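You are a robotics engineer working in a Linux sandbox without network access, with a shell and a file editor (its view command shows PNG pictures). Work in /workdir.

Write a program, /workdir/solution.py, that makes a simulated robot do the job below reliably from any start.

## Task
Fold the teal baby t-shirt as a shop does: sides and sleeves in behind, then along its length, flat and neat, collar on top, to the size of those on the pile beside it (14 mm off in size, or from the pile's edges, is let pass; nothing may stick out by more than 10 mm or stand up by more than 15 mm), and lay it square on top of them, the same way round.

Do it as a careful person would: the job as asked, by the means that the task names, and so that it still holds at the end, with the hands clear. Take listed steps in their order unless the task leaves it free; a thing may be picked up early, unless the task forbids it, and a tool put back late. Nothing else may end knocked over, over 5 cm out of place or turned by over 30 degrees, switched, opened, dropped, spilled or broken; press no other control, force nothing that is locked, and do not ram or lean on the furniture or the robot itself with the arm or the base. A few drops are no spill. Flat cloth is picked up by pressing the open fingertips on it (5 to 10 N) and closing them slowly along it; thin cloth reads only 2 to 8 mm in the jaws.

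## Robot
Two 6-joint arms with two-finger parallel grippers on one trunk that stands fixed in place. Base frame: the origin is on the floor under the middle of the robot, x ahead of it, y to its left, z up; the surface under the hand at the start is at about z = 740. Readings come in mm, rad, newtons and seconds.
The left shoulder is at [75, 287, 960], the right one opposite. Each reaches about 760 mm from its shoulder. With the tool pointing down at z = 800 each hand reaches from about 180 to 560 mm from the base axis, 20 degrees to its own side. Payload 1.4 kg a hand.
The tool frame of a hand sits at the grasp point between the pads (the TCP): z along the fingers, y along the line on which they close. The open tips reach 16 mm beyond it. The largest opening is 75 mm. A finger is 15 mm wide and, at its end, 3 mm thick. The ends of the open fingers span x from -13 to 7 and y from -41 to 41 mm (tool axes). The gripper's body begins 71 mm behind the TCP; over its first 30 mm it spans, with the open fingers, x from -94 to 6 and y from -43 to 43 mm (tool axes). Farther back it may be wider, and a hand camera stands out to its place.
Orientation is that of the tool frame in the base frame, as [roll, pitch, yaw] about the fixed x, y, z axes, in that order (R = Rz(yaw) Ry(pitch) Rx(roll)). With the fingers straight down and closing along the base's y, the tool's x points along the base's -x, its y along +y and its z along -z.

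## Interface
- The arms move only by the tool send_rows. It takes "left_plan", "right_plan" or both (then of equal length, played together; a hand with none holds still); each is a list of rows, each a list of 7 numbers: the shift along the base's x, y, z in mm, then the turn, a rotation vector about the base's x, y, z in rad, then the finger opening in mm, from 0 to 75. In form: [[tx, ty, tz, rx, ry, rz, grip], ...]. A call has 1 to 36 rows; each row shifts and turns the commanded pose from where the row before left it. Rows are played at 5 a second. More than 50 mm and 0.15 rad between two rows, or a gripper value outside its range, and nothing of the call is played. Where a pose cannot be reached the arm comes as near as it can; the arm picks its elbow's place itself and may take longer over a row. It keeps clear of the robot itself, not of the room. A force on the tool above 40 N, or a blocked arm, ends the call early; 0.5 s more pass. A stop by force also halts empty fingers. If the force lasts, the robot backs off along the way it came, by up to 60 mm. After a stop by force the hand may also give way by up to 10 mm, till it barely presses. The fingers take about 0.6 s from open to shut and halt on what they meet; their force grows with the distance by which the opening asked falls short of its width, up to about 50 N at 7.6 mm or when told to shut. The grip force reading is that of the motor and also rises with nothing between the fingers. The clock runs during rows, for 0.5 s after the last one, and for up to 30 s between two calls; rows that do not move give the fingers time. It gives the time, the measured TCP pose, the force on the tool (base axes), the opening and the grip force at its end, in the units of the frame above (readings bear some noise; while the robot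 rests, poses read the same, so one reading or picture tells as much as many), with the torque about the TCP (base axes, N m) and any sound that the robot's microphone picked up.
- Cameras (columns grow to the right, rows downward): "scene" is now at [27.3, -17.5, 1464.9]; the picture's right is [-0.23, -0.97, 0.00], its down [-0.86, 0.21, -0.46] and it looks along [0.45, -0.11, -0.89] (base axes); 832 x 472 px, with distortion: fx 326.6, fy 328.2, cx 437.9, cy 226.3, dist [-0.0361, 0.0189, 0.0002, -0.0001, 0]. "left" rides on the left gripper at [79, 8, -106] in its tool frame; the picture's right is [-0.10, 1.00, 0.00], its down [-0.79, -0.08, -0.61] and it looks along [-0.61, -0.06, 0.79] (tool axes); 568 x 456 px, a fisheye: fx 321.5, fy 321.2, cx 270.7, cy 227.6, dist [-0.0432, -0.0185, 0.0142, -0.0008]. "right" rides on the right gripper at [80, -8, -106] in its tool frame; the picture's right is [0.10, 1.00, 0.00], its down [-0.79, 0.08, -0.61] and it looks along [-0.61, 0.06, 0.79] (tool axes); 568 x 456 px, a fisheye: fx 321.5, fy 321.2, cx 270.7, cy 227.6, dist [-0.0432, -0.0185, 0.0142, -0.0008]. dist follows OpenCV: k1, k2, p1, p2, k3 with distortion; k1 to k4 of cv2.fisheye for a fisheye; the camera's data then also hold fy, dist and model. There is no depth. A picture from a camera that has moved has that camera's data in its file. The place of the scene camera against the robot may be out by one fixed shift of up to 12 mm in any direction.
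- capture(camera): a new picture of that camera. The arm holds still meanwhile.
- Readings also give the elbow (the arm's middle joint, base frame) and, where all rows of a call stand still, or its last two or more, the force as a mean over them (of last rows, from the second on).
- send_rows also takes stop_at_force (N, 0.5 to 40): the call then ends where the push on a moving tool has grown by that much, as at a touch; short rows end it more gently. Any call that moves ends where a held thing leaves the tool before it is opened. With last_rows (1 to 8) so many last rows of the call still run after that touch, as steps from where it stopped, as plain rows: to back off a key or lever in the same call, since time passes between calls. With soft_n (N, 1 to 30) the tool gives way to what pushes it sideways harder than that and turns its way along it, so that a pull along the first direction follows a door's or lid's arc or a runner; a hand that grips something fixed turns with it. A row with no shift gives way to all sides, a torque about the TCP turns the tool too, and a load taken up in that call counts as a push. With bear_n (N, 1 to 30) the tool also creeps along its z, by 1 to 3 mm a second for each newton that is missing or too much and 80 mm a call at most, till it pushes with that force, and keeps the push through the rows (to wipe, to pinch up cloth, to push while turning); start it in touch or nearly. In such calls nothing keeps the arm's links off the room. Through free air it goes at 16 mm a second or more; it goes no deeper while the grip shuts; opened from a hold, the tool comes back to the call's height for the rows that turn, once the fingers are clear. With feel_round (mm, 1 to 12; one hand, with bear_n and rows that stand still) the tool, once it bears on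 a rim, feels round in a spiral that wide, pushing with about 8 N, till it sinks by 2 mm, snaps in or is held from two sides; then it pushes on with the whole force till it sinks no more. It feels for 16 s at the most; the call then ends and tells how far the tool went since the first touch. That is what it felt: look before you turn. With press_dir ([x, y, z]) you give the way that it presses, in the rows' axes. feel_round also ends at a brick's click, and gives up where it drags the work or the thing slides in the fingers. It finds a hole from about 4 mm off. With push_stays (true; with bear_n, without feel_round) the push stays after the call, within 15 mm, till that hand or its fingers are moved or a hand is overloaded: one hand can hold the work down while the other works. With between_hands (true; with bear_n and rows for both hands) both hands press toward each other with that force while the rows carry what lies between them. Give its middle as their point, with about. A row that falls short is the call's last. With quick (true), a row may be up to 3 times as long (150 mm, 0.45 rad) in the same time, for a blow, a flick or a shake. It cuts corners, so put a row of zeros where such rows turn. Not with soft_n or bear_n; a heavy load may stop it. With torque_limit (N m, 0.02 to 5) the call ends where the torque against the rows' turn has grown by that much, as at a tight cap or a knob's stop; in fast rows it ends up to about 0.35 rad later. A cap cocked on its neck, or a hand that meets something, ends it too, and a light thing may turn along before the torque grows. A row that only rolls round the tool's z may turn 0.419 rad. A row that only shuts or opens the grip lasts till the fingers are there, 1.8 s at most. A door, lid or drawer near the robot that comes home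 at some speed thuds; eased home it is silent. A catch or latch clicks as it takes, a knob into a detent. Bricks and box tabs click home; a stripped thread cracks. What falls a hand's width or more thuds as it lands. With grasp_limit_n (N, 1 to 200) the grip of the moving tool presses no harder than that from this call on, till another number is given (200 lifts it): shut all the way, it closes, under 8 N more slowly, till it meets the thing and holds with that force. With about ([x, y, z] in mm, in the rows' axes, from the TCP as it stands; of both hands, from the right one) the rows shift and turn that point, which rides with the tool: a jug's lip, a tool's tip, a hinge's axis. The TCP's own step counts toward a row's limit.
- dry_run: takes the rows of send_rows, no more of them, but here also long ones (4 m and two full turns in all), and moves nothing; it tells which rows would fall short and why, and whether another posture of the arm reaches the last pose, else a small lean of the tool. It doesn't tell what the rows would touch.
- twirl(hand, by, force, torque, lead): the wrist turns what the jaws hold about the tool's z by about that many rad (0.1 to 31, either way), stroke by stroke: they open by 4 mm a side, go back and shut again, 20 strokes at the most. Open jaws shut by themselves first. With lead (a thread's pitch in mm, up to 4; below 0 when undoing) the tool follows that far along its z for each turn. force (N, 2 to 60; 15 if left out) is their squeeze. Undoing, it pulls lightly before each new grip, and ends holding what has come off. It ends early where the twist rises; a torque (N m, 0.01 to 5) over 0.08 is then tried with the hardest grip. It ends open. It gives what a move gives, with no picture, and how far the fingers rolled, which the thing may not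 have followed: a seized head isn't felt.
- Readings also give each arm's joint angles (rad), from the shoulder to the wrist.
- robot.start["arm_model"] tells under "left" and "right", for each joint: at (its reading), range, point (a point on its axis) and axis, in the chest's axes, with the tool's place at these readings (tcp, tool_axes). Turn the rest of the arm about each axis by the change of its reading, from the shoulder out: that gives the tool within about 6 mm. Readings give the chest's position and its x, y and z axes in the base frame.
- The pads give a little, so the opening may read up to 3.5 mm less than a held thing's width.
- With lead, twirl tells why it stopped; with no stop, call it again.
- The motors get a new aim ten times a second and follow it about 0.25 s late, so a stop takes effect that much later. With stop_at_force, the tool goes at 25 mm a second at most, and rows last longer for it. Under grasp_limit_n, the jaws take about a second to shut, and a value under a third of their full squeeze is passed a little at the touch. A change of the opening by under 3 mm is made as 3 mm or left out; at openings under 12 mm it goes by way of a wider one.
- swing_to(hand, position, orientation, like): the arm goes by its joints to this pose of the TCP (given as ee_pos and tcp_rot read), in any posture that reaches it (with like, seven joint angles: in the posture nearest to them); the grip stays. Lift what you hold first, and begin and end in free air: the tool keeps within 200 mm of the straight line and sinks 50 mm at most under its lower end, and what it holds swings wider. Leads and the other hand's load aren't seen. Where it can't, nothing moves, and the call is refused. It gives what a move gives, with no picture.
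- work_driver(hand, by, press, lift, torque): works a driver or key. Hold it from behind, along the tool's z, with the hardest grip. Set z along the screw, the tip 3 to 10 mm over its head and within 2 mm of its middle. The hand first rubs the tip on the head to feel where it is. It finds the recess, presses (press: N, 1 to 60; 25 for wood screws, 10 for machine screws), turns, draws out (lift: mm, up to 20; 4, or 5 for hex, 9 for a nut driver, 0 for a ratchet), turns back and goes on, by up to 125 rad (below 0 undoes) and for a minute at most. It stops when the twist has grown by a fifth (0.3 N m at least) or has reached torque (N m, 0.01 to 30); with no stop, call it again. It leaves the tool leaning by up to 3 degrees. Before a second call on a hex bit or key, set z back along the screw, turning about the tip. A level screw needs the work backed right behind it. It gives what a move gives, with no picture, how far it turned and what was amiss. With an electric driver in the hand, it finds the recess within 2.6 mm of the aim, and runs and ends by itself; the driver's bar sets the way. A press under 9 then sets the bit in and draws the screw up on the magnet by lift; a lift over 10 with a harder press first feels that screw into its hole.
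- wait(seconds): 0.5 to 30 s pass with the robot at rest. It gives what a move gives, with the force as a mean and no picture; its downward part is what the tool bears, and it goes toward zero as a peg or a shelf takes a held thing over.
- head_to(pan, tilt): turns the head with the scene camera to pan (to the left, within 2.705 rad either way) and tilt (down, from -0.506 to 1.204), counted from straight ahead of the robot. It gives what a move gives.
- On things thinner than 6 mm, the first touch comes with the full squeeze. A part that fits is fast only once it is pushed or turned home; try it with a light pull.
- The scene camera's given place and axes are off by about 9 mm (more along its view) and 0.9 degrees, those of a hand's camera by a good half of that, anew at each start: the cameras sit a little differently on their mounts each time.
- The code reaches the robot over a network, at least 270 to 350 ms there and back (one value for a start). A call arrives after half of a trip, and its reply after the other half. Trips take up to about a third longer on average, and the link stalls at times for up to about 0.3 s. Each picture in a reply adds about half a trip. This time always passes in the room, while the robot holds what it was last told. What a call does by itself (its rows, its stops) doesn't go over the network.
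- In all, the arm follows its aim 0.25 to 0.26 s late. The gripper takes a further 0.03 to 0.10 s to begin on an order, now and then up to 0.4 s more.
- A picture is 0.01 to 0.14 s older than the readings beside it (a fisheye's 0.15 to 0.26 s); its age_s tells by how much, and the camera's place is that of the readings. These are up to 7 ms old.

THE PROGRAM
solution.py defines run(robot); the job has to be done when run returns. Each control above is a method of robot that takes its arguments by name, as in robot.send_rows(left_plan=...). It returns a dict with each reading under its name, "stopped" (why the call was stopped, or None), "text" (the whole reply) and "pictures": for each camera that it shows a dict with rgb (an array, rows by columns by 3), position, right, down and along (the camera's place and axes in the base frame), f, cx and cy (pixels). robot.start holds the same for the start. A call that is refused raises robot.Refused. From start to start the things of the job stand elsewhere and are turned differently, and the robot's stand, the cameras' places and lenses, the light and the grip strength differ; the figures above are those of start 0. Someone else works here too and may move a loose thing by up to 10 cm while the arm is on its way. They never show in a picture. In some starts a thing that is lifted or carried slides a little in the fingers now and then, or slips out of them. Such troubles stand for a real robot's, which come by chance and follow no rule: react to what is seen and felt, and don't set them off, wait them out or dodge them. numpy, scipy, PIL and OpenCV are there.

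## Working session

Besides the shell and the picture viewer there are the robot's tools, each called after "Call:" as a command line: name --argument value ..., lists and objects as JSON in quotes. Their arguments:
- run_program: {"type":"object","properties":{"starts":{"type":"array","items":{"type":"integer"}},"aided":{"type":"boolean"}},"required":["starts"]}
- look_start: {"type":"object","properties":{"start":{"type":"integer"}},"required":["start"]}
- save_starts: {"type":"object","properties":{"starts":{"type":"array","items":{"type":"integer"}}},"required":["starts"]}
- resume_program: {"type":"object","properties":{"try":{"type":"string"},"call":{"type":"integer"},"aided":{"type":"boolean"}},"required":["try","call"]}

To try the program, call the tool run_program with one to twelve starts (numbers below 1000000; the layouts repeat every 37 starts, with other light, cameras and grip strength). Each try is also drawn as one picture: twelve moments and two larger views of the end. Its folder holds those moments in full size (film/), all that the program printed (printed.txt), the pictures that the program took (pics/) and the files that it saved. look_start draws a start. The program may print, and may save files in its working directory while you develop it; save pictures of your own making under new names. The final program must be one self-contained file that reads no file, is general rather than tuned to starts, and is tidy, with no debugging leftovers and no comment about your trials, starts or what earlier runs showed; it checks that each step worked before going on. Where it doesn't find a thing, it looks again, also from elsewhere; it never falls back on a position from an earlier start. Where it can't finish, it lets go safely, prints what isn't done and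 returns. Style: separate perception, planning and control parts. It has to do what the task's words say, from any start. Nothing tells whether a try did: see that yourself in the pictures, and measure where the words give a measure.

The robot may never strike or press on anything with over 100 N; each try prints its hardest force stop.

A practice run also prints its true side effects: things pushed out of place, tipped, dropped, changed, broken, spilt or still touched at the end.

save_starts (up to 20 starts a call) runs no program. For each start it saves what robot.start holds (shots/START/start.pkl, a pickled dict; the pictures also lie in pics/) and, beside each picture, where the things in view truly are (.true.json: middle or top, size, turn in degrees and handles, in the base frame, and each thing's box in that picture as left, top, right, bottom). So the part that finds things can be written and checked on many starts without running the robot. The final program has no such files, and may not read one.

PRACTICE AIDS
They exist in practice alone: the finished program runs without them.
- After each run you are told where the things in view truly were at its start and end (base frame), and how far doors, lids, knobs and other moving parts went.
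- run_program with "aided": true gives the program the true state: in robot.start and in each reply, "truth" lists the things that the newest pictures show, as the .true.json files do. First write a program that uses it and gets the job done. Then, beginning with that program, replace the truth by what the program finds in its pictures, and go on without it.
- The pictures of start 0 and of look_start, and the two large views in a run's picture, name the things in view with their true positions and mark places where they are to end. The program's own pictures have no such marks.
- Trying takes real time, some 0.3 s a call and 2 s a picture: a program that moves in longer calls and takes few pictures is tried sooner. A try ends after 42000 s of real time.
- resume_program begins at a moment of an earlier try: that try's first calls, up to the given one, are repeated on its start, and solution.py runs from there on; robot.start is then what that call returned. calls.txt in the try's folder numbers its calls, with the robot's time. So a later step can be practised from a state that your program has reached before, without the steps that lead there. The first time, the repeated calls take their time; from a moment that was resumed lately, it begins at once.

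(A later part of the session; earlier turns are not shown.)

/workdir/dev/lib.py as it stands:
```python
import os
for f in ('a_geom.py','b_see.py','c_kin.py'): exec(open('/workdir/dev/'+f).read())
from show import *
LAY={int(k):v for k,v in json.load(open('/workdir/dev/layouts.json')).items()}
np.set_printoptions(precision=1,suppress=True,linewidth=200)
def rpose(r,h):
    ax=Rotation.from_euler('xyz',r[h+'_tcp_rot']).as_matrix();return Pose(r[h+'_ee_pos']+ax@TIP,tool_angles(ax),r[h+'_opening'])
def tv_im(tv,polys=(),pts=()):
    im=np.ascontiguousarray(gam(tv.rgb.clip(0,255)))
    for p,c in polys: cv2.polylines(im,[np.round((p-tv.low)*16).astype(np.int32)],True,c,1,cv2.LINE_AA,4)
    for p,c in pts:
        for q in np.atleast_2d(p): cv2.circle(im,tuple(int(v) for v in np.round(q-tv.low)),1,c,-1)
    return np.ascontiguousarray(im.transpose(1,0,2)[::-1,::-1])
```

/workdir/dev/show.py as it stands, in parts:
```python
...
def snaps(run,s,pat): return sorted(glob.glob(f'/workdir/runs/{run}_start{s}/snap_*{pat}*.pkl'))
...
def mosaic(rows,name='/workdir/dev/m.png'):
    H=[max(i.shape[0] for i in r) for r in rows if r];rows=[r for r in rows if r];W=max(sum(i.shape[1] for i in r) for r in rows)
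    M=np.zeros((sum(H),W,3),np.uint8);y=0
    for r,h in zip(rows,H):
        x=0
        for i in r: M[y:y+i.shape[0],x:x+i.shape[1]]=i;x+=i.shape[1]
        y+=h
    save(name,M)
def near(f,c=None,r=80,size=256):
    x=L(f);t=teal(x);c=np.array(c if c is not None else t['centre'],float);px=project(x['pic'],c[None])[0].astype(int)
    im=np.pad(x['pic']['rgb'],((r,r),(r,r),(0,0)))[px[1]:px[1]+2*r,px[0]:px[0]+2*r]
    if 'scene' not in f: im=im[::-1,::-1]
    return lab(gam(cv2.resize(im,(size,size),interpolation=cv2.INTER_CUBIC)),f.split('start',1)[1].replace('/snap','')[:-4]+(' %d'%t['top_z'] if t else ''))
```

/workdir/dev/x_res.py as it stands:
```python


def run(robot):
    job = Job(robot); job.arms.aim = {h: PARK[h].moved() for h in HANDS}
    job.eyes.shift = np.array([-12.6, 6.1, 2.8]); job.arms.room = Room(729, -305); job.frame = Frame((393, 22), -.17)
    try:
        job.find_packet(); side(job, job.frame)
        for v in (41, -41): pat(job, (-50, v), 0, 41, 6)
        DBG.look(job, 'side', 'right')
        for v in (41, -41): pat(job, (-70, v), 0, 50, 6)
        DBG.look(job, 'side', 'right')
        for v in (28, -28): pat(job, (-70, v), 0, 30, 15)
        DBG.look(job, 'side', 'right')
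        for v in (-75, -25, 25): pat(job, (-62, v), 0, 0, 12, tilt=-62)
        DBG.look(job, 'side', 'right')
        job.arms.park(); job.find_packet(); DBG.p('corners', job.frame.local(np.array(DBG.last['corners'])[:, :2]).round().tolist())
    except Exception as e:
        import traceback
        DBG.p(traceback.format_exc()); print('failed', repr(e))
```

```bash
cd /workdir/runs/026_start0; grep -v "^ t" log.txt | cut -c1-110; cd ../../dev; cat > t3.py <<'E'
from lib import *
r1=[near(f,r=130,size=280)[80:200] for f in snaps('026',0,'side')]
r2=[near(f,r=55,size=280) for f in snaps('026',0,'packet')+snaps('026',0,'pat')[-1:]]
mosaic([r1,r2])
E
python3 t3.py
```

```text
   TRUE packet [[389, 24, 752], 777, [479, 5, 742]] pile [490, 307, -7]
PACKET [393.5  22.1] -10.0 [187.8 167.8]
PAT (-50, 41) 0 41 6 0.0 z 748.1
   TRUE pat [[389, 24, 752], 777, [479, 7, 742]] pile [490, 307, -7]
PAT (-50, -41) 0 41 6 0.0 z 747.2
   TRUE pat [[388, 24, 752], 776, [478, 7, 742]] pile [490, 307, -7]
PAT (-70, 41) 0 50 6 0.0 z 747.9
   TRUE pat [[388, 24, 752], 776, [478, 8, 742]] pile [490, 307, -7]
PAT (-70, -41) 0 50 6 0.0 z 747.9
   TRUE pat [[388, 24, 752], 776, [478, 8, 742]] pile [490, 307, -7]
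PAT (-70, 28) 0 30 15 0.0 z 745.4
   TRUE pat [[387, 24, 752], 776, [478, 8, 742]] pile [490, 307, -7]
PAT (-70, -28) 0 30 15 0.0 z 745.1
   TRUE pat [[387, 25, 752], 776, [478, 8, 742]] pile [490, 307, -7]
PAT (-62, -75) 0 0 12 -62 z 746.1
   TRUE pat [[387, 24, 751], 776, [477, 7, 742]] pile [490, 307, -7]
PAT (-62, -25) 0 0 12 -62 z 744.2
   TRUE pat [[387, 21, 751], 776, [478, 5, 742]] pile [490, 307, -7]
PAT (-62, 25) 0 0 12 -62 z 744.5
   TRUE pat [[387, 20, 751], 776, [478, 5, 742]] pile [490, 307, -7]
   TRUE packet [[387, 20, 751], 776, [478, 5, 742]] pile [490, 307, -7]
PACKET [389.1  20.2] -9.6 [185.4 171. ]
corners [[80.0, -79.0], [70.0, 85.0], [-79.0, 79.0], [-82.0, -79.0]]
```

View /workdir/dev/m.png

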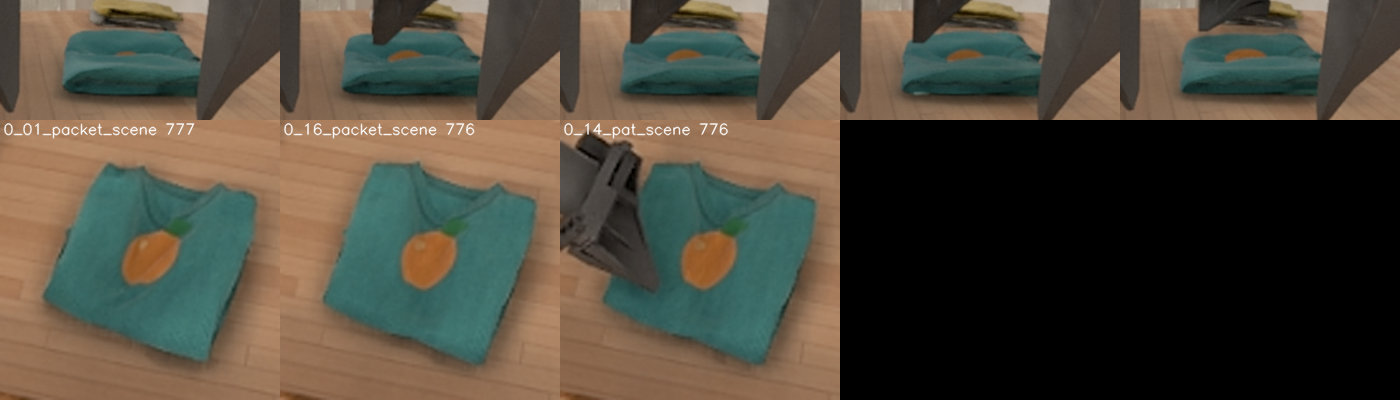

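```bash
cd /workdir/dev; wc -l a_geom.py b_see.py c_kin.py d_plan.py e_ctl.py z_dbg.py j_job.py x_turn.py x_res.py fake.py; cat a_geom.py b_see.py
```

```text
  110 a_geom.py
  267 b_see.py
  179 c_kin.py
  148 d_plan.py
  139 e_ctl.py
   52 z_dbg.py
  299 j_job.py
   43 x_turn.py
   19 x_res.py
  101 fake.py
 1357 total
"""Folds a baby t-shirt as a shop does and lays it on the pile beside it.

The shirt lies face down with its collar away from the robot. Both hands fold in one side, then the other, and then
bring the hem up to the collar. The left hand slides this packet alongside the pile, rolls it over onto the pile so
that the collar is on top, and pats it flat. Lengths are in mm, angles in rad.
"""
import time  # DEV
from collections import namedtuple

import cv2
import numpy as np
from scipy.ndimage import gaussian_filter1d, map_coordinates, minimum_filter1d
from scipy.optimize import least_squares
from scipy.spatial.transform import Rotation

# ---------------------------------------------------------------------------------------------------- geometry

HANDS = ("left", "right")
SIDE = {"left": 1.0, "right": -1.0}
UP = np.array([0.0, 0.0, 1.0])
TABLE_Z = 740.0
PILE_TOP = 40.0
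TIP = np.array([2.0, 0.0, 16.0])
DEG = np.pi / 180
FINGERS_DOWN = np.diag([-1.0, 1.0, -1.0])


class Trouble(Exception):
    """The job cannot go on."""


class Again(Trouble):
    """A step did not work, but may be begun anew."""


def other(hand):
    return "right" if hand == "left" else "left"


def unit(v):
    return np.asarray(v, float) / np.maximum(np.linalg.norm(v, axis=-1, keepdims=True), 1e-9)


def dot(a, b):
    return (a * b).sum(-1, keepdims=True)


def level(xy):
    return np.array([xy[0], xy[1], 0.0])


def heading(angle):
    return np.array([np.cos(angle), np.sin(angle)])


def closing_line(angles):
    return heading(angles[0] + np.pi / 2)


def at_height(xy, height):
    return np.array([xy[0], xy[1], TABLE_Z + height])


def tool_axes(angles):
    """angles: yaw, lean, tilt. Fingers down, leant forward about the closing line, tilted left, then turned."""
    turns = np.asarray(angles, float)[..., [1, 2, 0]] * [-1, 1, 1]
    return Rotation.from_euler("yxz", turns).as_matrix() @ FINGERS_DOWN


def tool_angles(axes):
    return Rotation.from_matrix(axes @ FINGERS_DOWN).as_euler("yxz")[[2, 0, 1]] * [1, -1, 1]


def turn_between(a, b):
    return Rotation.from_matrix(b @ a.T).as_rotvec()


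class Frame:
    """A place and heading on the table: u runs toward the collar, v to the left."""

    def __init__(self, origin, angle):
        self.origin, self.angle = np.array(origin[:2], float), float(angle)
        self.u, self.v = heading(angle), heading(angle + np.pi / 2)

    def world(self, uv):
        uv = np.asarray(uv, float)
        return self.origin + uv[..., :1] * self.u + uv[..., 1:2] * self.v

    def local(self, xy):
        d = np.asarray(xy, float)[..., :2] - self.origin
        return np.stack([d @ self.u, d @ self.v], -1)


class Pose:
    """The point between the fingertips, the tool's angles and the opening."""

    def __init__(self, tip, angles, grip):
        self.tip, self.angles, self.grip = np.array(tip, float), np.array(angles, float), float(grip)
        self.axes = tool_axes(self.angles)

    @property
    def tcp(self):
        return self.tip - self.axes @ TIP

    def moved(self, shift=(0, 0, 0), grip=None):
        return Pose(self.tip + shift, self.angles, self.grip if grip is None else grip)

    def toward(self, goal, share):
        return Pose(*(a + share * (b - a) for a, b in
                      ((self.tip, goal.tip), (self.angles, goal.angles), (self.grip, goal.grip))))


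# -------------------------------------------------------------------------------------------------- perception

def mirrored(half):
    half = np.array(half, float)
    return np.vstack([half, half[::-1] * [1, -1]])


SHIRT = mirrored([(0, 134.5), (203, 134.5), (193, 173), (266, 210), (322, 118), (346, 54), (354, 45), (345, 22)])
STRIP = mirrored([(0, 80), (336, 81.5), (346, 54), (354, 45), (345, 22)])
FOLDED = mirrored([(-86, 0), (-82, 62), (-60, 70), (-15, 78), (55, 81), (72, 74), (78, 52), (86, 44), (79, 25)])
PILE_SIZE = np.array([178.0, 163.0])
TABLE_AREA = (100, -420), (880, 650)
HEAD_POSES = (0.2, 1.05), (0.55, 1.0), (-0.2, 1.0)


class View:
    """A picture and the camera that took it."""

    def __init__(self, picture):
        self.rgb = cv2.GaussianBlur(picture["rgb"].astype(np.float32), (0, 0), 0.6)
        self.place = np.array(picture["position"], float)
        self.axes = np.array([picture[name] for name in ("right", "down", "along")], float)
        self.lens = picture

    def pixels(self, points):
        x, y, z = np.moveaxis((np.asarray(points, float) - self.place) @ self.axes.T, -1, 0)
        k = self.lens["dist"]
        if self.lens["model"] == "fisheye":
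            radius = np.maximum(np.hypot(x, y), 1e-9)
            angle = np.arctan2(radius, z)
            scale = angle * np.polyval([k[3], k[2], k[1], k[0], 1], angle ** 2) / radius
            u, v = x * scale, y * scale
        else:
            a, b = x / np.maximum(z, 1.0), y / np.maximum(z, 1.0)
            square = a * a + b * b
            scale = np.polyval([k[4], k[1], k[0], 1], square)
            u = a * scale + 2 * k[2] * a * b + k[3] * (square + 2 * a * a)
            v = b * scale + 2 * k[3] * a * b + k[2] * (square + 2 * b * b)
        return np.stack([self.lens["cx"] + self.lens["f"] * u, self.lens["cy"] + self.lens["fy"] * v], -1)

    def fingertip_offset(self, pose):
        """A hand camera sits a little off its stated place: the fingertips in its picture tell how far, or None."""
        def seen(points):
            return self.pixels(pose.tcp + np.array(points, float) @ pose.axes.T)

        stencil = np.zeros(self.rgb.shape[:2], np.float32)
        for margin, weight in ((3.0, -1.0), (0.0, 1.0)):
            for side in (1, -1):
                wedge = [(6, -margin, 11 + 2 * margin), (6, 2.5 + margin, 11 + 2 * margin),
                         (6, 10 + margin, -11), (-2, -margin, -8)]
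                corners = seen([(x, side * (pose.grip / 2 + y), z) for x, y, z in wedge])
                cv2.fillPoly(stencil, [np.round(corners * 16).astype(np.int32)], weight, shift=4)
        left, top, wide, tall = cv2.boundingRect((stencil != 0).astype(np.uint8))
        slack = 26
        window = self.rgb[top - slack:top + tall + slack, left - slack:left + wide + slack]
        plain = ~is_teal(window)
        dark = plain & (window[..., 0] < np.percentile(window[..., 0][plain], [10, 90]).mean())
        score = cv2.matchTemplate(dark.astype(np.float32), stencil[top:top + tall, left:left + wide], cv2.TM_CCORR)
        _, best, _, shift = cv2.minMaxLoc(cv2.GaussianBlur(score, (0, 0), 1.0))
        if best < 0.45 * (stencil > 0).sum():
            return None
        return (slack - np.array(shift)) * np.linalg.norm(pose.tip - self.place) / self.lens["f"]


def tealness(rgb):
    return (rgb[..., 1] - rgb[..., 0]) / (rgb[..., 1] + rgb[..., 0] + 8)


def warmth(rgb):
    return (rgb[..., 0] - rgb[..., 2]) / (rgb[..., 0] + rgb[..., 2] + 8)


def is_teal(rgb):
    return (tealness(rgb) > 0.1) & (warmth(rgb) < -0.05)


def is_yellow(rgb):
    green = (2 * rgb[..., 1] - rgb[..., 0] - rgb[..., 2]) / (rgb.sum(-1) + 12)
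    return (green > 0.055) & (warmth(rgb) > 0.2)


class Patch:
    """A coloured thing seen from above: the outline of its largest piece, and the points and outward normals of
    all its rim that is its own and not that of an arm in front of it."""

    def __init__(self, outline, points, normals):
        self.outline, self.points, self.normals = outline, points, normals
        self.centre = centroid(outline)

    def rim(self, keep=slice(None)):
        return self.points[keep], self.normals[keep]

    def box(self, angle):
        """The frame and size of the smallest box around it, headed as near to this angle as may be."""
        middle, _, degrees = cv2.minAreaRect(self.outline.astype(np.float32))
        frame = Frame(middle, angle + (degrees * DEG - angle + np.pi / 4) % (np.pi / 2) - np.pi / 4)
        return frame, np.ptp(frame.local(self.outline), axis=0)

    def crease(self, frame, side):
        """How far one side's edge lies from the shirt's middle, near the hem and near the shoulder (nan if hidden)."""
        u, v = (frame.local(self.points) * [1, SIDE[side]]).T
        on_edge = (SIDE[side] * self.normals @ frame.v > 0.9) & (v > 40)
        stretches = [v[on_edge & (low < u) & (u < high)] for low, high in ((8, 100), (235, 325))]
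        return np.array([np.median(found) if len(found) > 10 else np.nan for found in stretches])


def centroid(polygon):
    moments = cv2.moments(polygon.astype(np.float32))
    return np.array([moments["m10"], moments["m01"]]) / moments["m00"]


class TopView:
    """The level plane at one height, redrawn from a view at a pixel a millimetre."""

    def __init__(self, view, low, high, height):
        self.low = np.round(low)
        x, y = np.meshgrid(np.arange(self.low[0], high[0]), np.arange(self.low[1], high[1]))
        where = view.pixels(np.dstack([x, y, np.full_like(x, TABLE_Z + height)])).astype(np.float32)
        self.rgb = cv2.remap(view.rgb, where, None, cv2.INTER_LINEAR)

    def colour(self, points):
        where = (np.asarray(points) - self.low).astype(np.float32)
        return cv2.remap(self.rgb, where.reshape(1, -1, 2), None, cv2.INTER_LINEAR).reshape(where.shape[:-1] + (3,))

    def patch(self, is_colour):
        mask = cv2.morphologyEx(is_colour(self.rgb).astype(np.uint8), cv2.MORPH_OPEN, np.ones((3, 3), np.uint8))
        contours = cv2.findContours(mask, cv2.RETR_EXTERNAL, cv2.CHAIN_APPROX_NONE)[0]
        pieces = []
        for contour in sorted(contours, key=cv2.contourArea, reverse=True):
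            if cv2.contourArea(contour) > (300 if pieces else 1500):
                points = gaussian_filter1d(contour[:, 0] + self.low, 1.5, axis=0, mode="wrap")
                normals = unit(np.roll(points, -4, 0) - np.roll(points, 4, 0))[:, ::-1] * [-1, 1]
                pieces.append((points + 0.5 * normals, normals))
        if not pieces:
            return None
        points, normals = map(np.vstack, zip(*pieces))
        beyond = self.colour(points + 5.5 * normals)
        wood = ((warmth(beyond) > max(0.55 * np.percentile(warmth(beyond), 80), 0.08))
                & (beyond[:, 0] > 0.5 * np.percentile(beyond[:, 0], 80)))
        own = minimum_filter1d(wood, 7, mode="wrap")
        return Patch(pieces[0][0], points[own], normals[own])


Fit = namedtuple("Fit", "frame share scale")


def match(shape, rim, guess, reach, turn, scale=0.0):
    """The frame in which a polygon best fits a rim, near a guess, and the share of the rim that then fits."""
    if len(rim[0]) < 30:
        return Fit(guess, 0.0, 1.0)
    pad = 80
    low = np.floor(shape.min(0)) - pad
    inside = np.zeros((np.ptp(shape, axis=0) + 2 * pad).astype(int)[::-1], np.uint8)
    cv2.fillPoly(inside, [np.round((shape - low) * 16).astype(np.int32)], 1, shift=4)
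    depth = cv2.distanceTransform(1 - inside, cv2.DIST_L2, 5) - cv2.distanceTransform(inside, cv2.DIST_L2, 5)
    depth = cv2.GaussianBlur(depth.astype(float), (0, 0), 1.0)
    every = max(len(rim[0]) // 120, 1)
    points, normals = rim[0][::every], rim[1][::every]
    probes = guess.local(np.vstack([points + 3 * normals, points - 3 * normals]))
    wanted, pivot = np.repeat([3.0, -3.0], len(points)), probes.mean(0)

    def misfit(x, order):
        x = np.atleast_2d(x)[:, None]
        d = (probes - pivot) * (1 + x[..., 3:4])
        cos, sin = np.cos(x[..., 2]), np.sin(x[..., 2])
        u, v = np.moveaxis(pivot - low + x[..., :2], -1, 0) + np.array([cos * d[..., 0] - sin * d[..., 1],
                                                                        sin * d[..., 0] + cos * d[..., 1]])
        return map_coordinates(depth, [v, u], order=order, mode="nearest") - wanted

    steps = np.arange(-(reach // 5), reach // 5 + 1) * 5.0
    turns = np.arange(-(turn // 0.07), turn // 0.07 + 1) * 0.07
    tries = np.stack(np.meshgrid(steps, steps, turns, [0.0]), -1).reshape(-1, 4)
    doubt = np.array([reach, reach, turn, max(scale, 1e-5)]) / 4
    costs = np.minimum(misfit(tries, 0) ** 2, 64).mean(1) + 0.1 * ((tries / doubt) ** 2).sum(1)
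    x = least_squares(lambda x: np.append(misfit(x, 1)[0], x / doubt), tries[np.argmin(costs)],
                      bounds=(-5 * doubt, 5 * doubt), loss="soft_l1", f_scale=2.0, x_scale=doubt, max_nfev=25).x
    frame = Frame((0, 0), guess.angle - x[2])
    frame.origin = guess.world(pivot) - frame.world(pivot + x[:2])
    return Fit(frame, float((abs(misfit(x, 1)) < 4).mean()), 1 + x[3])


def table_edges(top, middle):
    """The table's far and right edges: where the wood's colour ends, beyond the things that lie on it."""
    wood = np.where(is_teal(top.rgb) | is_yellow(top.rgb), np.nan, warmth(top.rgb))
    column, row = np.round(middle - top.low).astype(int)

    def drop(lines):
        profile = np.ma.median(np.ma.masked_invalid(lines), axis=0).filled(np.nanmedian(lines))
        return int(np.argmin(gaussian_filter1d(profile, 4, order=1)))

    far = column + drop(wood[max(row - 150, 0):row + 300:6, column:])
    right = row - drop(wood[row::-1, max(far - 260, 0):far - 20:6].T)
    return top.low[0] + far, top.low[1] + right


class Eyes:
    """Takes the pictures and keeps what has been learnt about where the cameras really sit."""

    def __init__(self, robot):
        self.robot = robot
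        self.shift = np.zeros(3)
        self.offsets = {hand: [] for hand in HANDS}
        robot.head_to(pan=HEAD_POSES[0][0], tilt=HEAD_POSES[0][1])

    def capture(self, camera):
        return View(DBG.snap(self.robot, camera)["pictures"][camera])  # DEV
        return View(self.robot.capture(camera=camera)["pictures"][camera])

    def find(self, is_colour, height, name):
        """The scene picture and the patch of this colour in it; the head turns elsewhere if it isn't there."""
        for attempt in range(len(HEAD_POSES) + 1):
            if attempt:
                pan, tilt = HEAD_POSES[attempt % len(HEAD_POSES)]
                self.robot.head_to(pan=pan, tilt=tilt)
            view = self.capture("scene")
            view.place += self.shift
            patch = TopView(view, *TABLE_AREA, height).patch(is_colour)
            if patch:
                return view, patch
        raise Trouble(f"the {name} is not to be seen")

    def shirt(self, height):
        return self.find(is_teal, height, "teal shirt")[1]

    def pile(self):
        patch = self.find(is_yellow, PILE_TOP - 8, "pile")[1]
        outline = patch.outline
        normals = unit(np.roll(outline, -4, 0) - np.roll(outline, 4, 0))[:, ::-1] * [-1, 1]
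        return match(FOLDED, (outline, normals), Frame(patch.centre, 0), 10, 0.8).frame

    def survey(self):
        """The flat shirt's frame and the table's edges. The shirt's known size gives the scene camera's height."""
        view, patch = self.find(is_teal, 3, "teal shirt")
        rough = match(SHIRT, patch.rim(), Frame(patch.centre - centroid(SHIRT), 0), 30, 0.6, 0.2)
        rise = (rough.scale - 1) * (view.place[2] - TABLE_Z) * UP
        self.shift += rise
        view.place += rise
        top = TopView(view, *TABLE_AREA, 3)
        patch = top.patch(is_teal)
        fit = place_shape(SHIRT, patch, rough.frame.angle)
        if fit.share < 0.7:
            raise Trouble("the shirt does not lie flat and open")
        return fit.frame, np.array(table_edges(top, patch.centre))

    def hand_view(self, hand, pose):
        view = self.capture(hand)
        offset = view.fingertip_offset(pose)
        if offset is not None:
            self.offsets[hand].append(offset)
        if self.offsets[hand]:
            view.place += np.median(self.offsets[hand], 0) @ view.axes[:2]
        return view


def place_shape(shape, patch, angle):
    """Fits a shape to a patch that is seen whole, wherever it lies."""
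    return match(shape, patch.rim(), Frame(patch.centre - Frame((0, 0), angle).world(centroid(shape)), angle), 25, 0.3)


def seen_from_hand(view, tip, height, shape, guess):
    """Fits a shape to the teal rim near the fingertips."""
    patch = TopView(view, tip[:2] - 140, tip[:2] + 140, height).patch(is_teal)
    if not patch:
        return Fit(guess, 0.0, 1.0)
    return match(shape, patch.rim(np.linalg.norm(patch.points - tip[:2], axis=1) < 115), guess, 45, 0.1, 0.03)
```

```bash
cd /workdir/dev; cat c_kin.py d_plan.py
```

```text
# ---------------------------------------------------------------------------------------- planning: the arms

SHOULDER = {"left": np.array([60.0, 300.0, 960.0]), "right": np.array([60.0, -300.0, 960.0])}
UPPER_ARM, FOREARM = 264.0, 252.3
# Balls that fill the arm: link (upper arm, forearm, wrist, hand), centre in that link's axes, radius.
BALLS = np.array([(0, 80, 0, 0, 38), (0, 140, 0, 0, 38), (0, 200, 0, 0, 38),
                  (1, 0, 0, 0, 57), (1, 20, 0, 45, 55), (1, 70, 0, 42, 48), (1, 120, 0, 28, 42), (1, 165, 0, 18, 40),
                  (1, 210, 0, 10, 36), (2, 0, 0, 0, 42), (2, 70, 0, 0, 34), (2, 70, 0, 45, 34), (2, 70, 0, 85, 34),
                  (3, 93, 0, -122, 20), (3, 40, 0, -120, 12), (3, -45, 0, -141, 34), (3, -11, 25, -71, 28),
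                  (3, -11, -25, -71, 28), (3, -73, 32, -79, 26), (3, -73, -32, -79, 26), (3, -8, 0, -33, 24),
                  (3, 3, 0, 5, 10)], float)
LINK, RADII = BALLS[:, 0].astype(int), BALLS[:, 4]


def posture(hand, tips, axes):
    """For many poses: how far the arm is from its joints' limits, and the centres of balls that fill it."""
    x, y, z = axes[:, :, 0], axes[:, :, 1], axes[:, :, 2]
    tcp = tips - axes @ TIP
    knuckle = tcp - 44 * x - 169.9 * z
    out = unit((knuckle - SHOULDER[hand]) * [1, 1, 0])
    across = np.cross(UP, out)
    link = unit(z - dot(z, across) * across)
    wrist, shoulder = knuckle - 70.4 * link, SHOULDER[hand] + 20 * out

    def slope(v):
        return np.arctan2(v[:, 2:], dot(v, out))

    span = np.linalg.norm(wrist - shoulder, axis=1, keepdims=True)
    rise = slope(wrist - shoulder) + np.arccos(
        np.clip((UPPER_ARM ** 2 + span ** 2 - FOREARM ** 2) / (2 * UPPER_ARM * span), -1, 1))
    elbow = shoulder + UPPER_ARM * (np.cos(rise) * out + np.sin(rise) * UP)
    pitch = slope(wrist - elbow) - slope(link) - 0.24
    unrolled = unit(across - dot(across, z) * z)
    roll = np.arctan2(dot(np.cross(y, unrolled), z), dot(unrolled, y))
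    slack = np.hstack([508 - span, span - 110, 200 * (1.52 - abs(pitch)), 200 * (2.02 - abs(roll)),
                       200 * (1.4 - abs(np.arcsin(np.clip(dot(z, across), -1, 1))))]).min(1)
    along = np.stack([unit(elbow - shoulder), unit(wrist - elbow), link], 1)
    sideways = np.broadcast_to(across[:, None], along.shape)
    frames = np.concatenate([np.stack([along, sideways, np.cross(along, sideways)], -1), axes[:, None]], 1)
    origins = np.stack([shoulder, elbow, wrist, tcp], 1)
    return slack, origins[:, LINK] + (frames[:, LINK] * BALLS[:, None, 1:4]).sum(-1)


def gaps(balls, others, mine=slice(None), theirs=slice(None)):
    a, b = balls[:, mine], others[:, theirs]
    square = dot(a, a) + dot(b, b).swapaxes(1, 2) - 2 * a @ b.swapaxes(1, 2)
    return np.sqrt(np.maximum(square, 0)) - RADII[mine, None] - RADII[theirs]


class Room:
    """What the arms keep clear of: the robot's own shelf, the table, the wall and the cupboard on the right."""

    def __init__(self, far, right):
        self.near, self.far, self.right = far - 500, far, right

    def clearance(self, hand, balls):
        x, y, z = np.moveaxis(balls, -1, 0)
        cupboard = np.hypot(np.maximum(self.far - 355 - x, 0), np.maximum(y - self.right + 62, 0))
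        furniture = (np.minimum(cupboard, self.far - x) - RADII).min(1) - 14
        table = (z - TABLE_Z - RADII)[:, :-2].min(1) - 18
        beyond = np.stack([x - 157, abs(y) - 430, abs(z - 830) - 32])
        shelf = np.linalg.norm(np.maximum(beyond, 0), axis=0) + np.minimum(beyond.max(0), 0)
        foot = np.hypot(np.hypot(x - 60, y - SHOULDER[hand][1]), np.maximum(z - 1000, 0)) - 54
        shelf[:, -2:] -= 12
        body = (np.minimum(shelf, foot) - RADII)[:, LINK >= 2].min(1)
        return [furniture, table, body, gaps(balls, balls, LINK == 3, LINK == 0).min((1, 2)) - 5]

    def spare(self, poses):
        """poses: hand -> (tips, angles). The room to spare in mm, a row for each kind of limit."""
        arms = {hand: posture(hand, tips, tool_axes(angles)) for hand, (tips, angles) in poses.items()}
        spare = [row for hand, (slack, balls) in arms.items() for row in [slack] + self.clearance(hand, balls)]
        if len(arms) == 2:
            apart, arm = gaps(arms["left"][1], arms["right"][1]), LINK < 3
            spare += [apart[:, arm].min((1, 2)) - 12, apart[:, :, arm].min((1, 2)) - 12,
                      apart[:, ~arm][:, :, ~arm].min((1, 2)) - 8]
        return np.array(spare)


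def blend(way, t):
    """The weights of a way's points at the shares t of its length."""
    length = np.concatenate([[0], np.cumsum(np.linalg.norm(np.diff(way, axis=0), axis=1) + 1e-6)])
    return np.stack([np.interp(t * length[-1], length, column) for column in np.eye(len(way))], -1)


class Move:
    """A hand's wished way from one pose to another, and how freely the planner may depart from it.
    sweep: how far along its closing line the hand stands from the start before it has pinched."""

    def __init__(self, start, goal, free_start=(0, 0, 0), free_goal=(0, 0, 0), roam=0.0, way=None, sweep=0.0):
        self.start, self.goal, self.roam, self.sweep, self.grip = start, goal, roam, sweep, goal.grip
        self.freedom = np.array([free_start, free_goal, (0.3, 0.25, 0.25)], float)
        self.way = np.array([start.tip, goal.tip] if way is None else way, float)

    def at(self, t, x):
        """Tips and angles at the shares t of the way, for each row of departures x."""
        tips = blend(self.way, t) @ self.way
        t = t[None, :, None]
        bump = 4 * t * (1 - t)
        first, last, middle = (self.freedom[k] * x[:, None, 3 * k:3 * k + 3] for k in range(3))
        angles = (1 - t) * (self.start.angles + first) + t * (self.goal.angles + last) + bump * middle
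        shift = self.roam * x[:, None, 9:12]
        shift[..., 2] = np.maximum(shift[..., 2], 0)
        yaw = angles[..., :1]
        return tips + bump * shift + self.sweep * (t < 0) * (np.cos(yaw) * [0, 1, 0] - np.sin(yaw) * [1, 0, 0]), angles


class Track:
    """A fixed way with the tool's angles at each of its points, and the changes to them that the planner may make."""

    def __init__(self, way, angles, changes, grip):
        self.way, self.angles, self.grip = np.array(way, float), np.array(angles, float), grip
        self.changes = np.array([np.broadcast_to(change, self.angles.shape) for change in changes])

    def at(self, t, x):
        weights = blend(self.way, t)
        angles = self.angles + np.tensordot(x[:, :len(self.changes)], self.changes, 1)
        return np.tile(weights @ self.way, (len(x), 1, 1)), weights @ angles


def minimise(residuals, size):
    """Damped Gauss-Newton from the wish itself and, if that stays tight, from the best of some samples."""
    def descend(x):
        for _ in range(18):
            r = residuals(np.vstack([x, x + 0.02 * np.eye(size)]))
            slope = (r[1:] - r[0]) / 0.02
            steps = np.array([np.linalg.solve(slope @ slope.T + damping * np.eye(size), -slope @ r[0])
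                              for damping in (0, 3, 30, 300)])
            tries = x + np.vstack([steps, 0.4 * steps])
            costs = (residuals(tries) ** 2).sum(1)
            if costs.min() > 0.99 * (r[0] ** 2).sum() - 1e-3:
                return (r[0] ** 2).sum(), x
            x = tries[np.argmin(costs)]
        return costs.min(), x

    best = descend(np.zeros(size))
    chance = np.random.default_rng(0)
    for side, enough in ((1, 12), (-1, 16), (0, 20), (-1, 30), (1, 40), (-1, 50)):
        if best[0] > enough:
            samples = 0.6 * side * best[1] + chance.normal(size=(100, size))
            seeds = samples[np.argsort((residuals(samples) ** 2).sum(1))[:2]]
            best = min([best] + [descend(x) for x in seeds], key=lambda found: found[0])
    return best[1]


def plan_moves(room, moves, step=45.0, hover=0.0, still=None):
    """Paths for hands that move together, each from its first pose to its last, at most step mm a row.
    There is also room to hover that high over both ends. still: the poses of the hands that stay."""
    checks = np.append(np.linspace(0, 1, 15), [-1e-3, -1e-3, 1])

    def residuals(x):
        poses = {}
        for k, (hand, move) in enumerate(moves.items()):
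            tips, angles = move.at(checks, x[:, 12 * k:12 * k + 12])
            if hover:
                tips[:, -2:, 2] += hover
            poses[hand] = tips.reshape(-1, 3), angles.reshape(-1, 3)
        for hand, pose in (still or {}).items():
            poses.setdefault(hand, tuple(np.tile(v, (len(x) * len(checks), 1)) for v in (pose.tip, pose.angles)))
        spare = room.spare(poses).T.reshape(len(x), -1)
        return np.hstack([x, np.minimum(spare - 8, 0) / 4 + np.minimum(spare - 2, 0) / 2])

    x = minimise(residuals, 12 * len(moves))
    for count in range(2, 100):
        t = np.linspace(0, 1, count + 1)
        t = 0.7 * t + 0.3 * (3 * t ** 2 - 2 * t ** 3)
        ways = [move.at(t, x[None, 12 * k:12 * k + 12]) for k, move in enumerate(moves.values())]
        if all(np.linalg.norm(np.diff(tips[0], axis=0), axis=1).max() <= step
               and np.linalg.norm(np.diff(angles[0], axis=0), axis=1).max() <= 0.135 for tips, angles in ways):
            break
    return {hand: [Pose(*pose, move.grip) for pose in zip(tips[0], angles[0])]
            for (hand, move), (tips, angles) in zip(moves.items(), ways)}


def line(start, goal, step=45.0, least=1):
    turn = np.linalg.norm(goal.angles - start.angles)
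    count = max(least, int(np.ceil(max(np.linalg.norm(goal.tip - start.tip) / step, turn / 0.135))))
    return [start.toward(goal, (k + 1) / count) for k in range(count)]


# --------------------------------------------------------------------------------------- planning: the cloth

PARK = {"left": Pose([265, 420, 965], [30 * DEG, 0, 0], 40), "right": Pose([205, -235, 975], [0, 4 * DEG, 0], 40)}
CREASE = np.array([77.0, 80.0])  # from the shirt's middle to a side fold, near the hem and near the shoulder
CREASE_AT = (50.0, 280.0)
CUFF_HOLD, CORNER_HOLD = np.array([252.0, 184.0]), np.array([26.0, 117.0])
SHOULDER_HOLD, LENGTH_FOLD = 312.0, 158.0  # from the hem
EDGE_HOLD = np.array([12.0, 28.0])  # on the folded shirt: from its middle toward the collar, and in from its side

# gap: of the outer fingertip from the rim; thick: the cloth under the lower one; holds: least reading of a good pinch.
Cloth = namedtuple("Cloth", "gap thick holds rim_height hover force")
SINGLE, DOUBLE = Cloth(9, 1.5, 1.0, 3, 23, 6), Cloth(11, 0, 2.2, 3, 24, 2)
PACKET = Cloth(11, 0, 4.2, 4, 24, 2)


class Grab:
    """A pinch of an edge: the inner fingertip presses on the spot, the outer one sweeps in from beyond the rim."""

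    def __init__(self, spot, inward, angles, outline, cloth):
        self.spot, self.cloth = np.array(spot, float), cloth
        self.sense = np.sign(closing_line(angles) @ inward)
        self.yaw, self.lean, self.tilt = angles[0], angles[1], self.sense * angles[2]
        self.inward = level(self.sense * closing_line(angles))
        self.opening = 20.0
        while self.opening < min(48 / np.cos(self.tilt), 70) and any(
                cv2.pointPolygonTest(outline.astype(np.float32), self.spot + beside * heading(self.yaw) - (
                    self.opening + 1.5) * np.cos(self.tilt) * self.inward[:2], True) > -cloth.gap for beside in (-6, 0, 6)):
            self.opening += 1

    def closing(self):
        return [Pose(at_height(self.spot, self.cloth.thick + grip / 2 * abs(np.sin(self.tilt)))
                     - self.inward * (grip / 2 + 1.5 + 0.1 * (self.opening - grip)) * np.cos(self.tilt),
                     [self.yaw, self.lean, self.sense * self.tilt], grip)
                for grip in np.linspace(self.opening, 0, int(self.opening / 5.2) + 1)]

    def bite_deeper(self):
        self.spot += 3 * self.inward[:2]
        self.opening = min(self.opening + 4, 75)
        self.tilt -= 3 * DEG * (self.cloth is SINGLE)


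def reflect(point, a, b):
    along, d = unit(np.subtract(b, a)), np.subtract(point, a)
    return a + 2 * (d @ along) * along - d


def fold_way(here, flat, goal, height, fullness=1.6):
    """The way of a held edge over its fold line, from here on: short of taut, so that the rest is not dragged."""
    s = np.linspace(-1, 1, 81)[:, None]
    power = np.where(s < 0, 1.4, fullness)
    way = flat + (s + 1) / 2 * (goal - flat) + height * (1 - abs(s) ** power) ** (1 / power) * UP
    return np.vstack([here, way[np.argmin(np.linalg.norm(way - here, axis=1)) + 3:]])


def side_holds(side):
    """Where the hands hold one side of the shirt, and how they are turned there: at the cuff and near the hem."""
    k = SIDE[side]
    return {side: (CUFF_HOLD * [1, k], k * 20 * DEG), other(side): (CORNER_HOLD * [1, k], k * 25 * DEG)}


def side_moves(side, frame, crease, bias, held=None):
    """Both hands take one side over the crease: from where they hold it, or else from where they should."""
    k, moves = SIDE[side], {}
    for hand, (uv, yaw) in side_holds(side).items():
        end = reflect(uv, *np.transpose([CREASE_AT, k * crease]))
        flat = at_height(frame.world(uv), 0) + bias[hand]
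        goal = at_height(frame.world(end), 14 + (hand == side) + 3 * (hand == side == "right")) + bias[hand]
        start = held[hand] if held else Pose(flat, [frame.angle + yaw, 0, 0], 0)
        turn = 0.15 if hand == side else 0.35
        moves[hand] = Move(start, Pose(goal, [2 * frame.angle - start.angles[0], 0, k * 18 * DEG], 0),
                           (0, 0, 0) if held else (turn, 0.35, 0), (turn, 0.4, 0.3), sweep=0 if held else 17 * k,
                           way=fold_way(start.tip, flat, goal, 0.42 * np.linalg.norm(uv - end)))
    return moves


def tightening_moves(side, frame, excess, held):
    """The held side is drawn on by twice what its crease lies too far out. The crease relaxes a little when let go."""
    excess = np.nan_to_num(np.where(np.isnan(excess), excess[::-1], excess)) + 2
    return {hand: Move(held[hand], held[hand].moved(level(-2 * SIDE[side] * pull * frame.v)), free_goal=(0.1, 0.2, 0.15))
            for hand, pull in zip((other(side), side), np.clip(excess, -3, 12))}


def shoulder_angles(hand, frame, slant, lean, tilt):
    """slant: of the closing line from the shirt's length, outward; tilt: the outer finger lower. In degrees."""
    return np.array([frame.angle / DEG - SIDE[hand] * (90 - slant), lean, -SIDE[hand] * tilt]) * DEG


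def shoulder_stances(frame, holds, bias):
    """How the hands stand to scoop up the corners at the shoulders."""
    poses = {h: Pose(at_height(frame.world(uv), 0) + bias[h], shoulder_angles(h, frame, 60, 18, 32), 0)
             for h, uv in holds.items()}
    return {h: Move(p, p.moved(45 * UP), (0.08, 0.12, 0), (0.08, 0.12, 0.05), sweep=18 * SIDE[h]) for h, p in poses.items()}


def shoulder_lifts(frame, held, drawn):
    """The shoulders go up, which draws the hem this far away from the robot."""
    moves = {}
    for hand, pose in held.items():
        top = pose.tip + level((drawn - 55) * frame.u + 2 * SIDE[hand] * frame.v) + 124 * UP
        moves[hand] = Move(pose, Pose(top, shoulder_angles(hand, frame, 30, 42, 8), 0), free_goal=(0.2, 0.2, 0.3),
                           way=[pose.tip, pose.tip + 25 * UP, top])
    return moves


def shoulder_moves(frame, holds, bias, held):
    """The shoulders go over to the hem, low enough for the sleeves to hang straight, and a little farther apart."""
    moves = {}
    for hand, (u, v) in holds.items():
        flat = at_height(frame.world([u, v]), 0) + bias[hand]
        goal = at_height(frame.world([2 * LENGTH_FOLD - u, v + 2 * SIDE[hand]]), 22) + bias[hand]
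        moves[hand] = Move(held[hand], Pose(goal, shoulder_angles(hand, frame, -48, 25, -24), 0), free_goal=(0.12, 0.15, 0.2),
                           way=fold_way(held[hand].tip, flat, goal, 0.9 * (u - LENGTH_FOLD), 1.4))
    return moves


def pressing_track(start, goal):
    """Both fingertips stay on the cloth, so the hand keeps one lean and turns only as the cloth is to turn."""
    return Track([start.tip, goal.tip], [start.angles, goal.angles], [(0.4, 0, 0), (0, 0.3, 0)], goal.grip)


def carrying_tracks(packet, holds, pile, bias):
    """Both hands take the folded shirt by its sides and carry it onto the pile; it hangs as a shallow trough."""
    tracks = {}
    shares = np.array([0, 0, 0.15, 0.5, 0.85, 1, 1])
    heights = [2, 35, 85, 95, 90, PILE_TOP + 35, PILE_TOP + 8]
    closer = np.array([0, 3, 5, 5, 5, 3, 0])
    tilts = np.array([45, 50, 55, 55, 55, 58, 62]) * DEG
    for hand, uv in holds.items():
        k = SIDE[hand]
        frames = [Frame(packet.origin + share * (pile.origin - packet.origin),
                        packet.angle + share * (pile.angle - packet.angle)) for share in shares]
        way = [at_height(frame.world(uv - [0, k * c]), z) for frame, c, z in zip(frames, closer, heights)]
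        angles = [(frame.angle, 0, -k * tilt) for frame, tilt in zip(frames, tilts)]
        changes = np.array([[(22, 0, 0)] * 7, shares[:, None] * (9, 0, 0), shares[:, None] * (0, 0, 7), [(0, 0, 3)] * 7])
        tracks[hand] = Track(way + bias[hand], angles, changes * DEG, 0)
    return tracks


def release_moves(grab, pose, opening, out):
    """The jaws open without lifting the cloth's edge, then sweep outward over it and rise."""
    across = grab.sense * pose.axes[:, 1]
    outward = unit(level(across))
    opens = [pose.moved(-across * (grip - 4) / 2 + outward * shift, grip)
             for grip, shift in ((0.55 * opening, 0.18 * opening), (opening, 0.4 * opening))]
    way = [opens[-1].tip + a * outward + b * UP for a, b in ((0, 0), (0.75 * out, 3), (out, 14), (out - 6, 42))]
    return opens, Move(opens[-1], Pose(way[-1], pose.angles * [1, 1, 0.7], opening), free_goal=(0.1, 0.3, 0.5), way=way)
```

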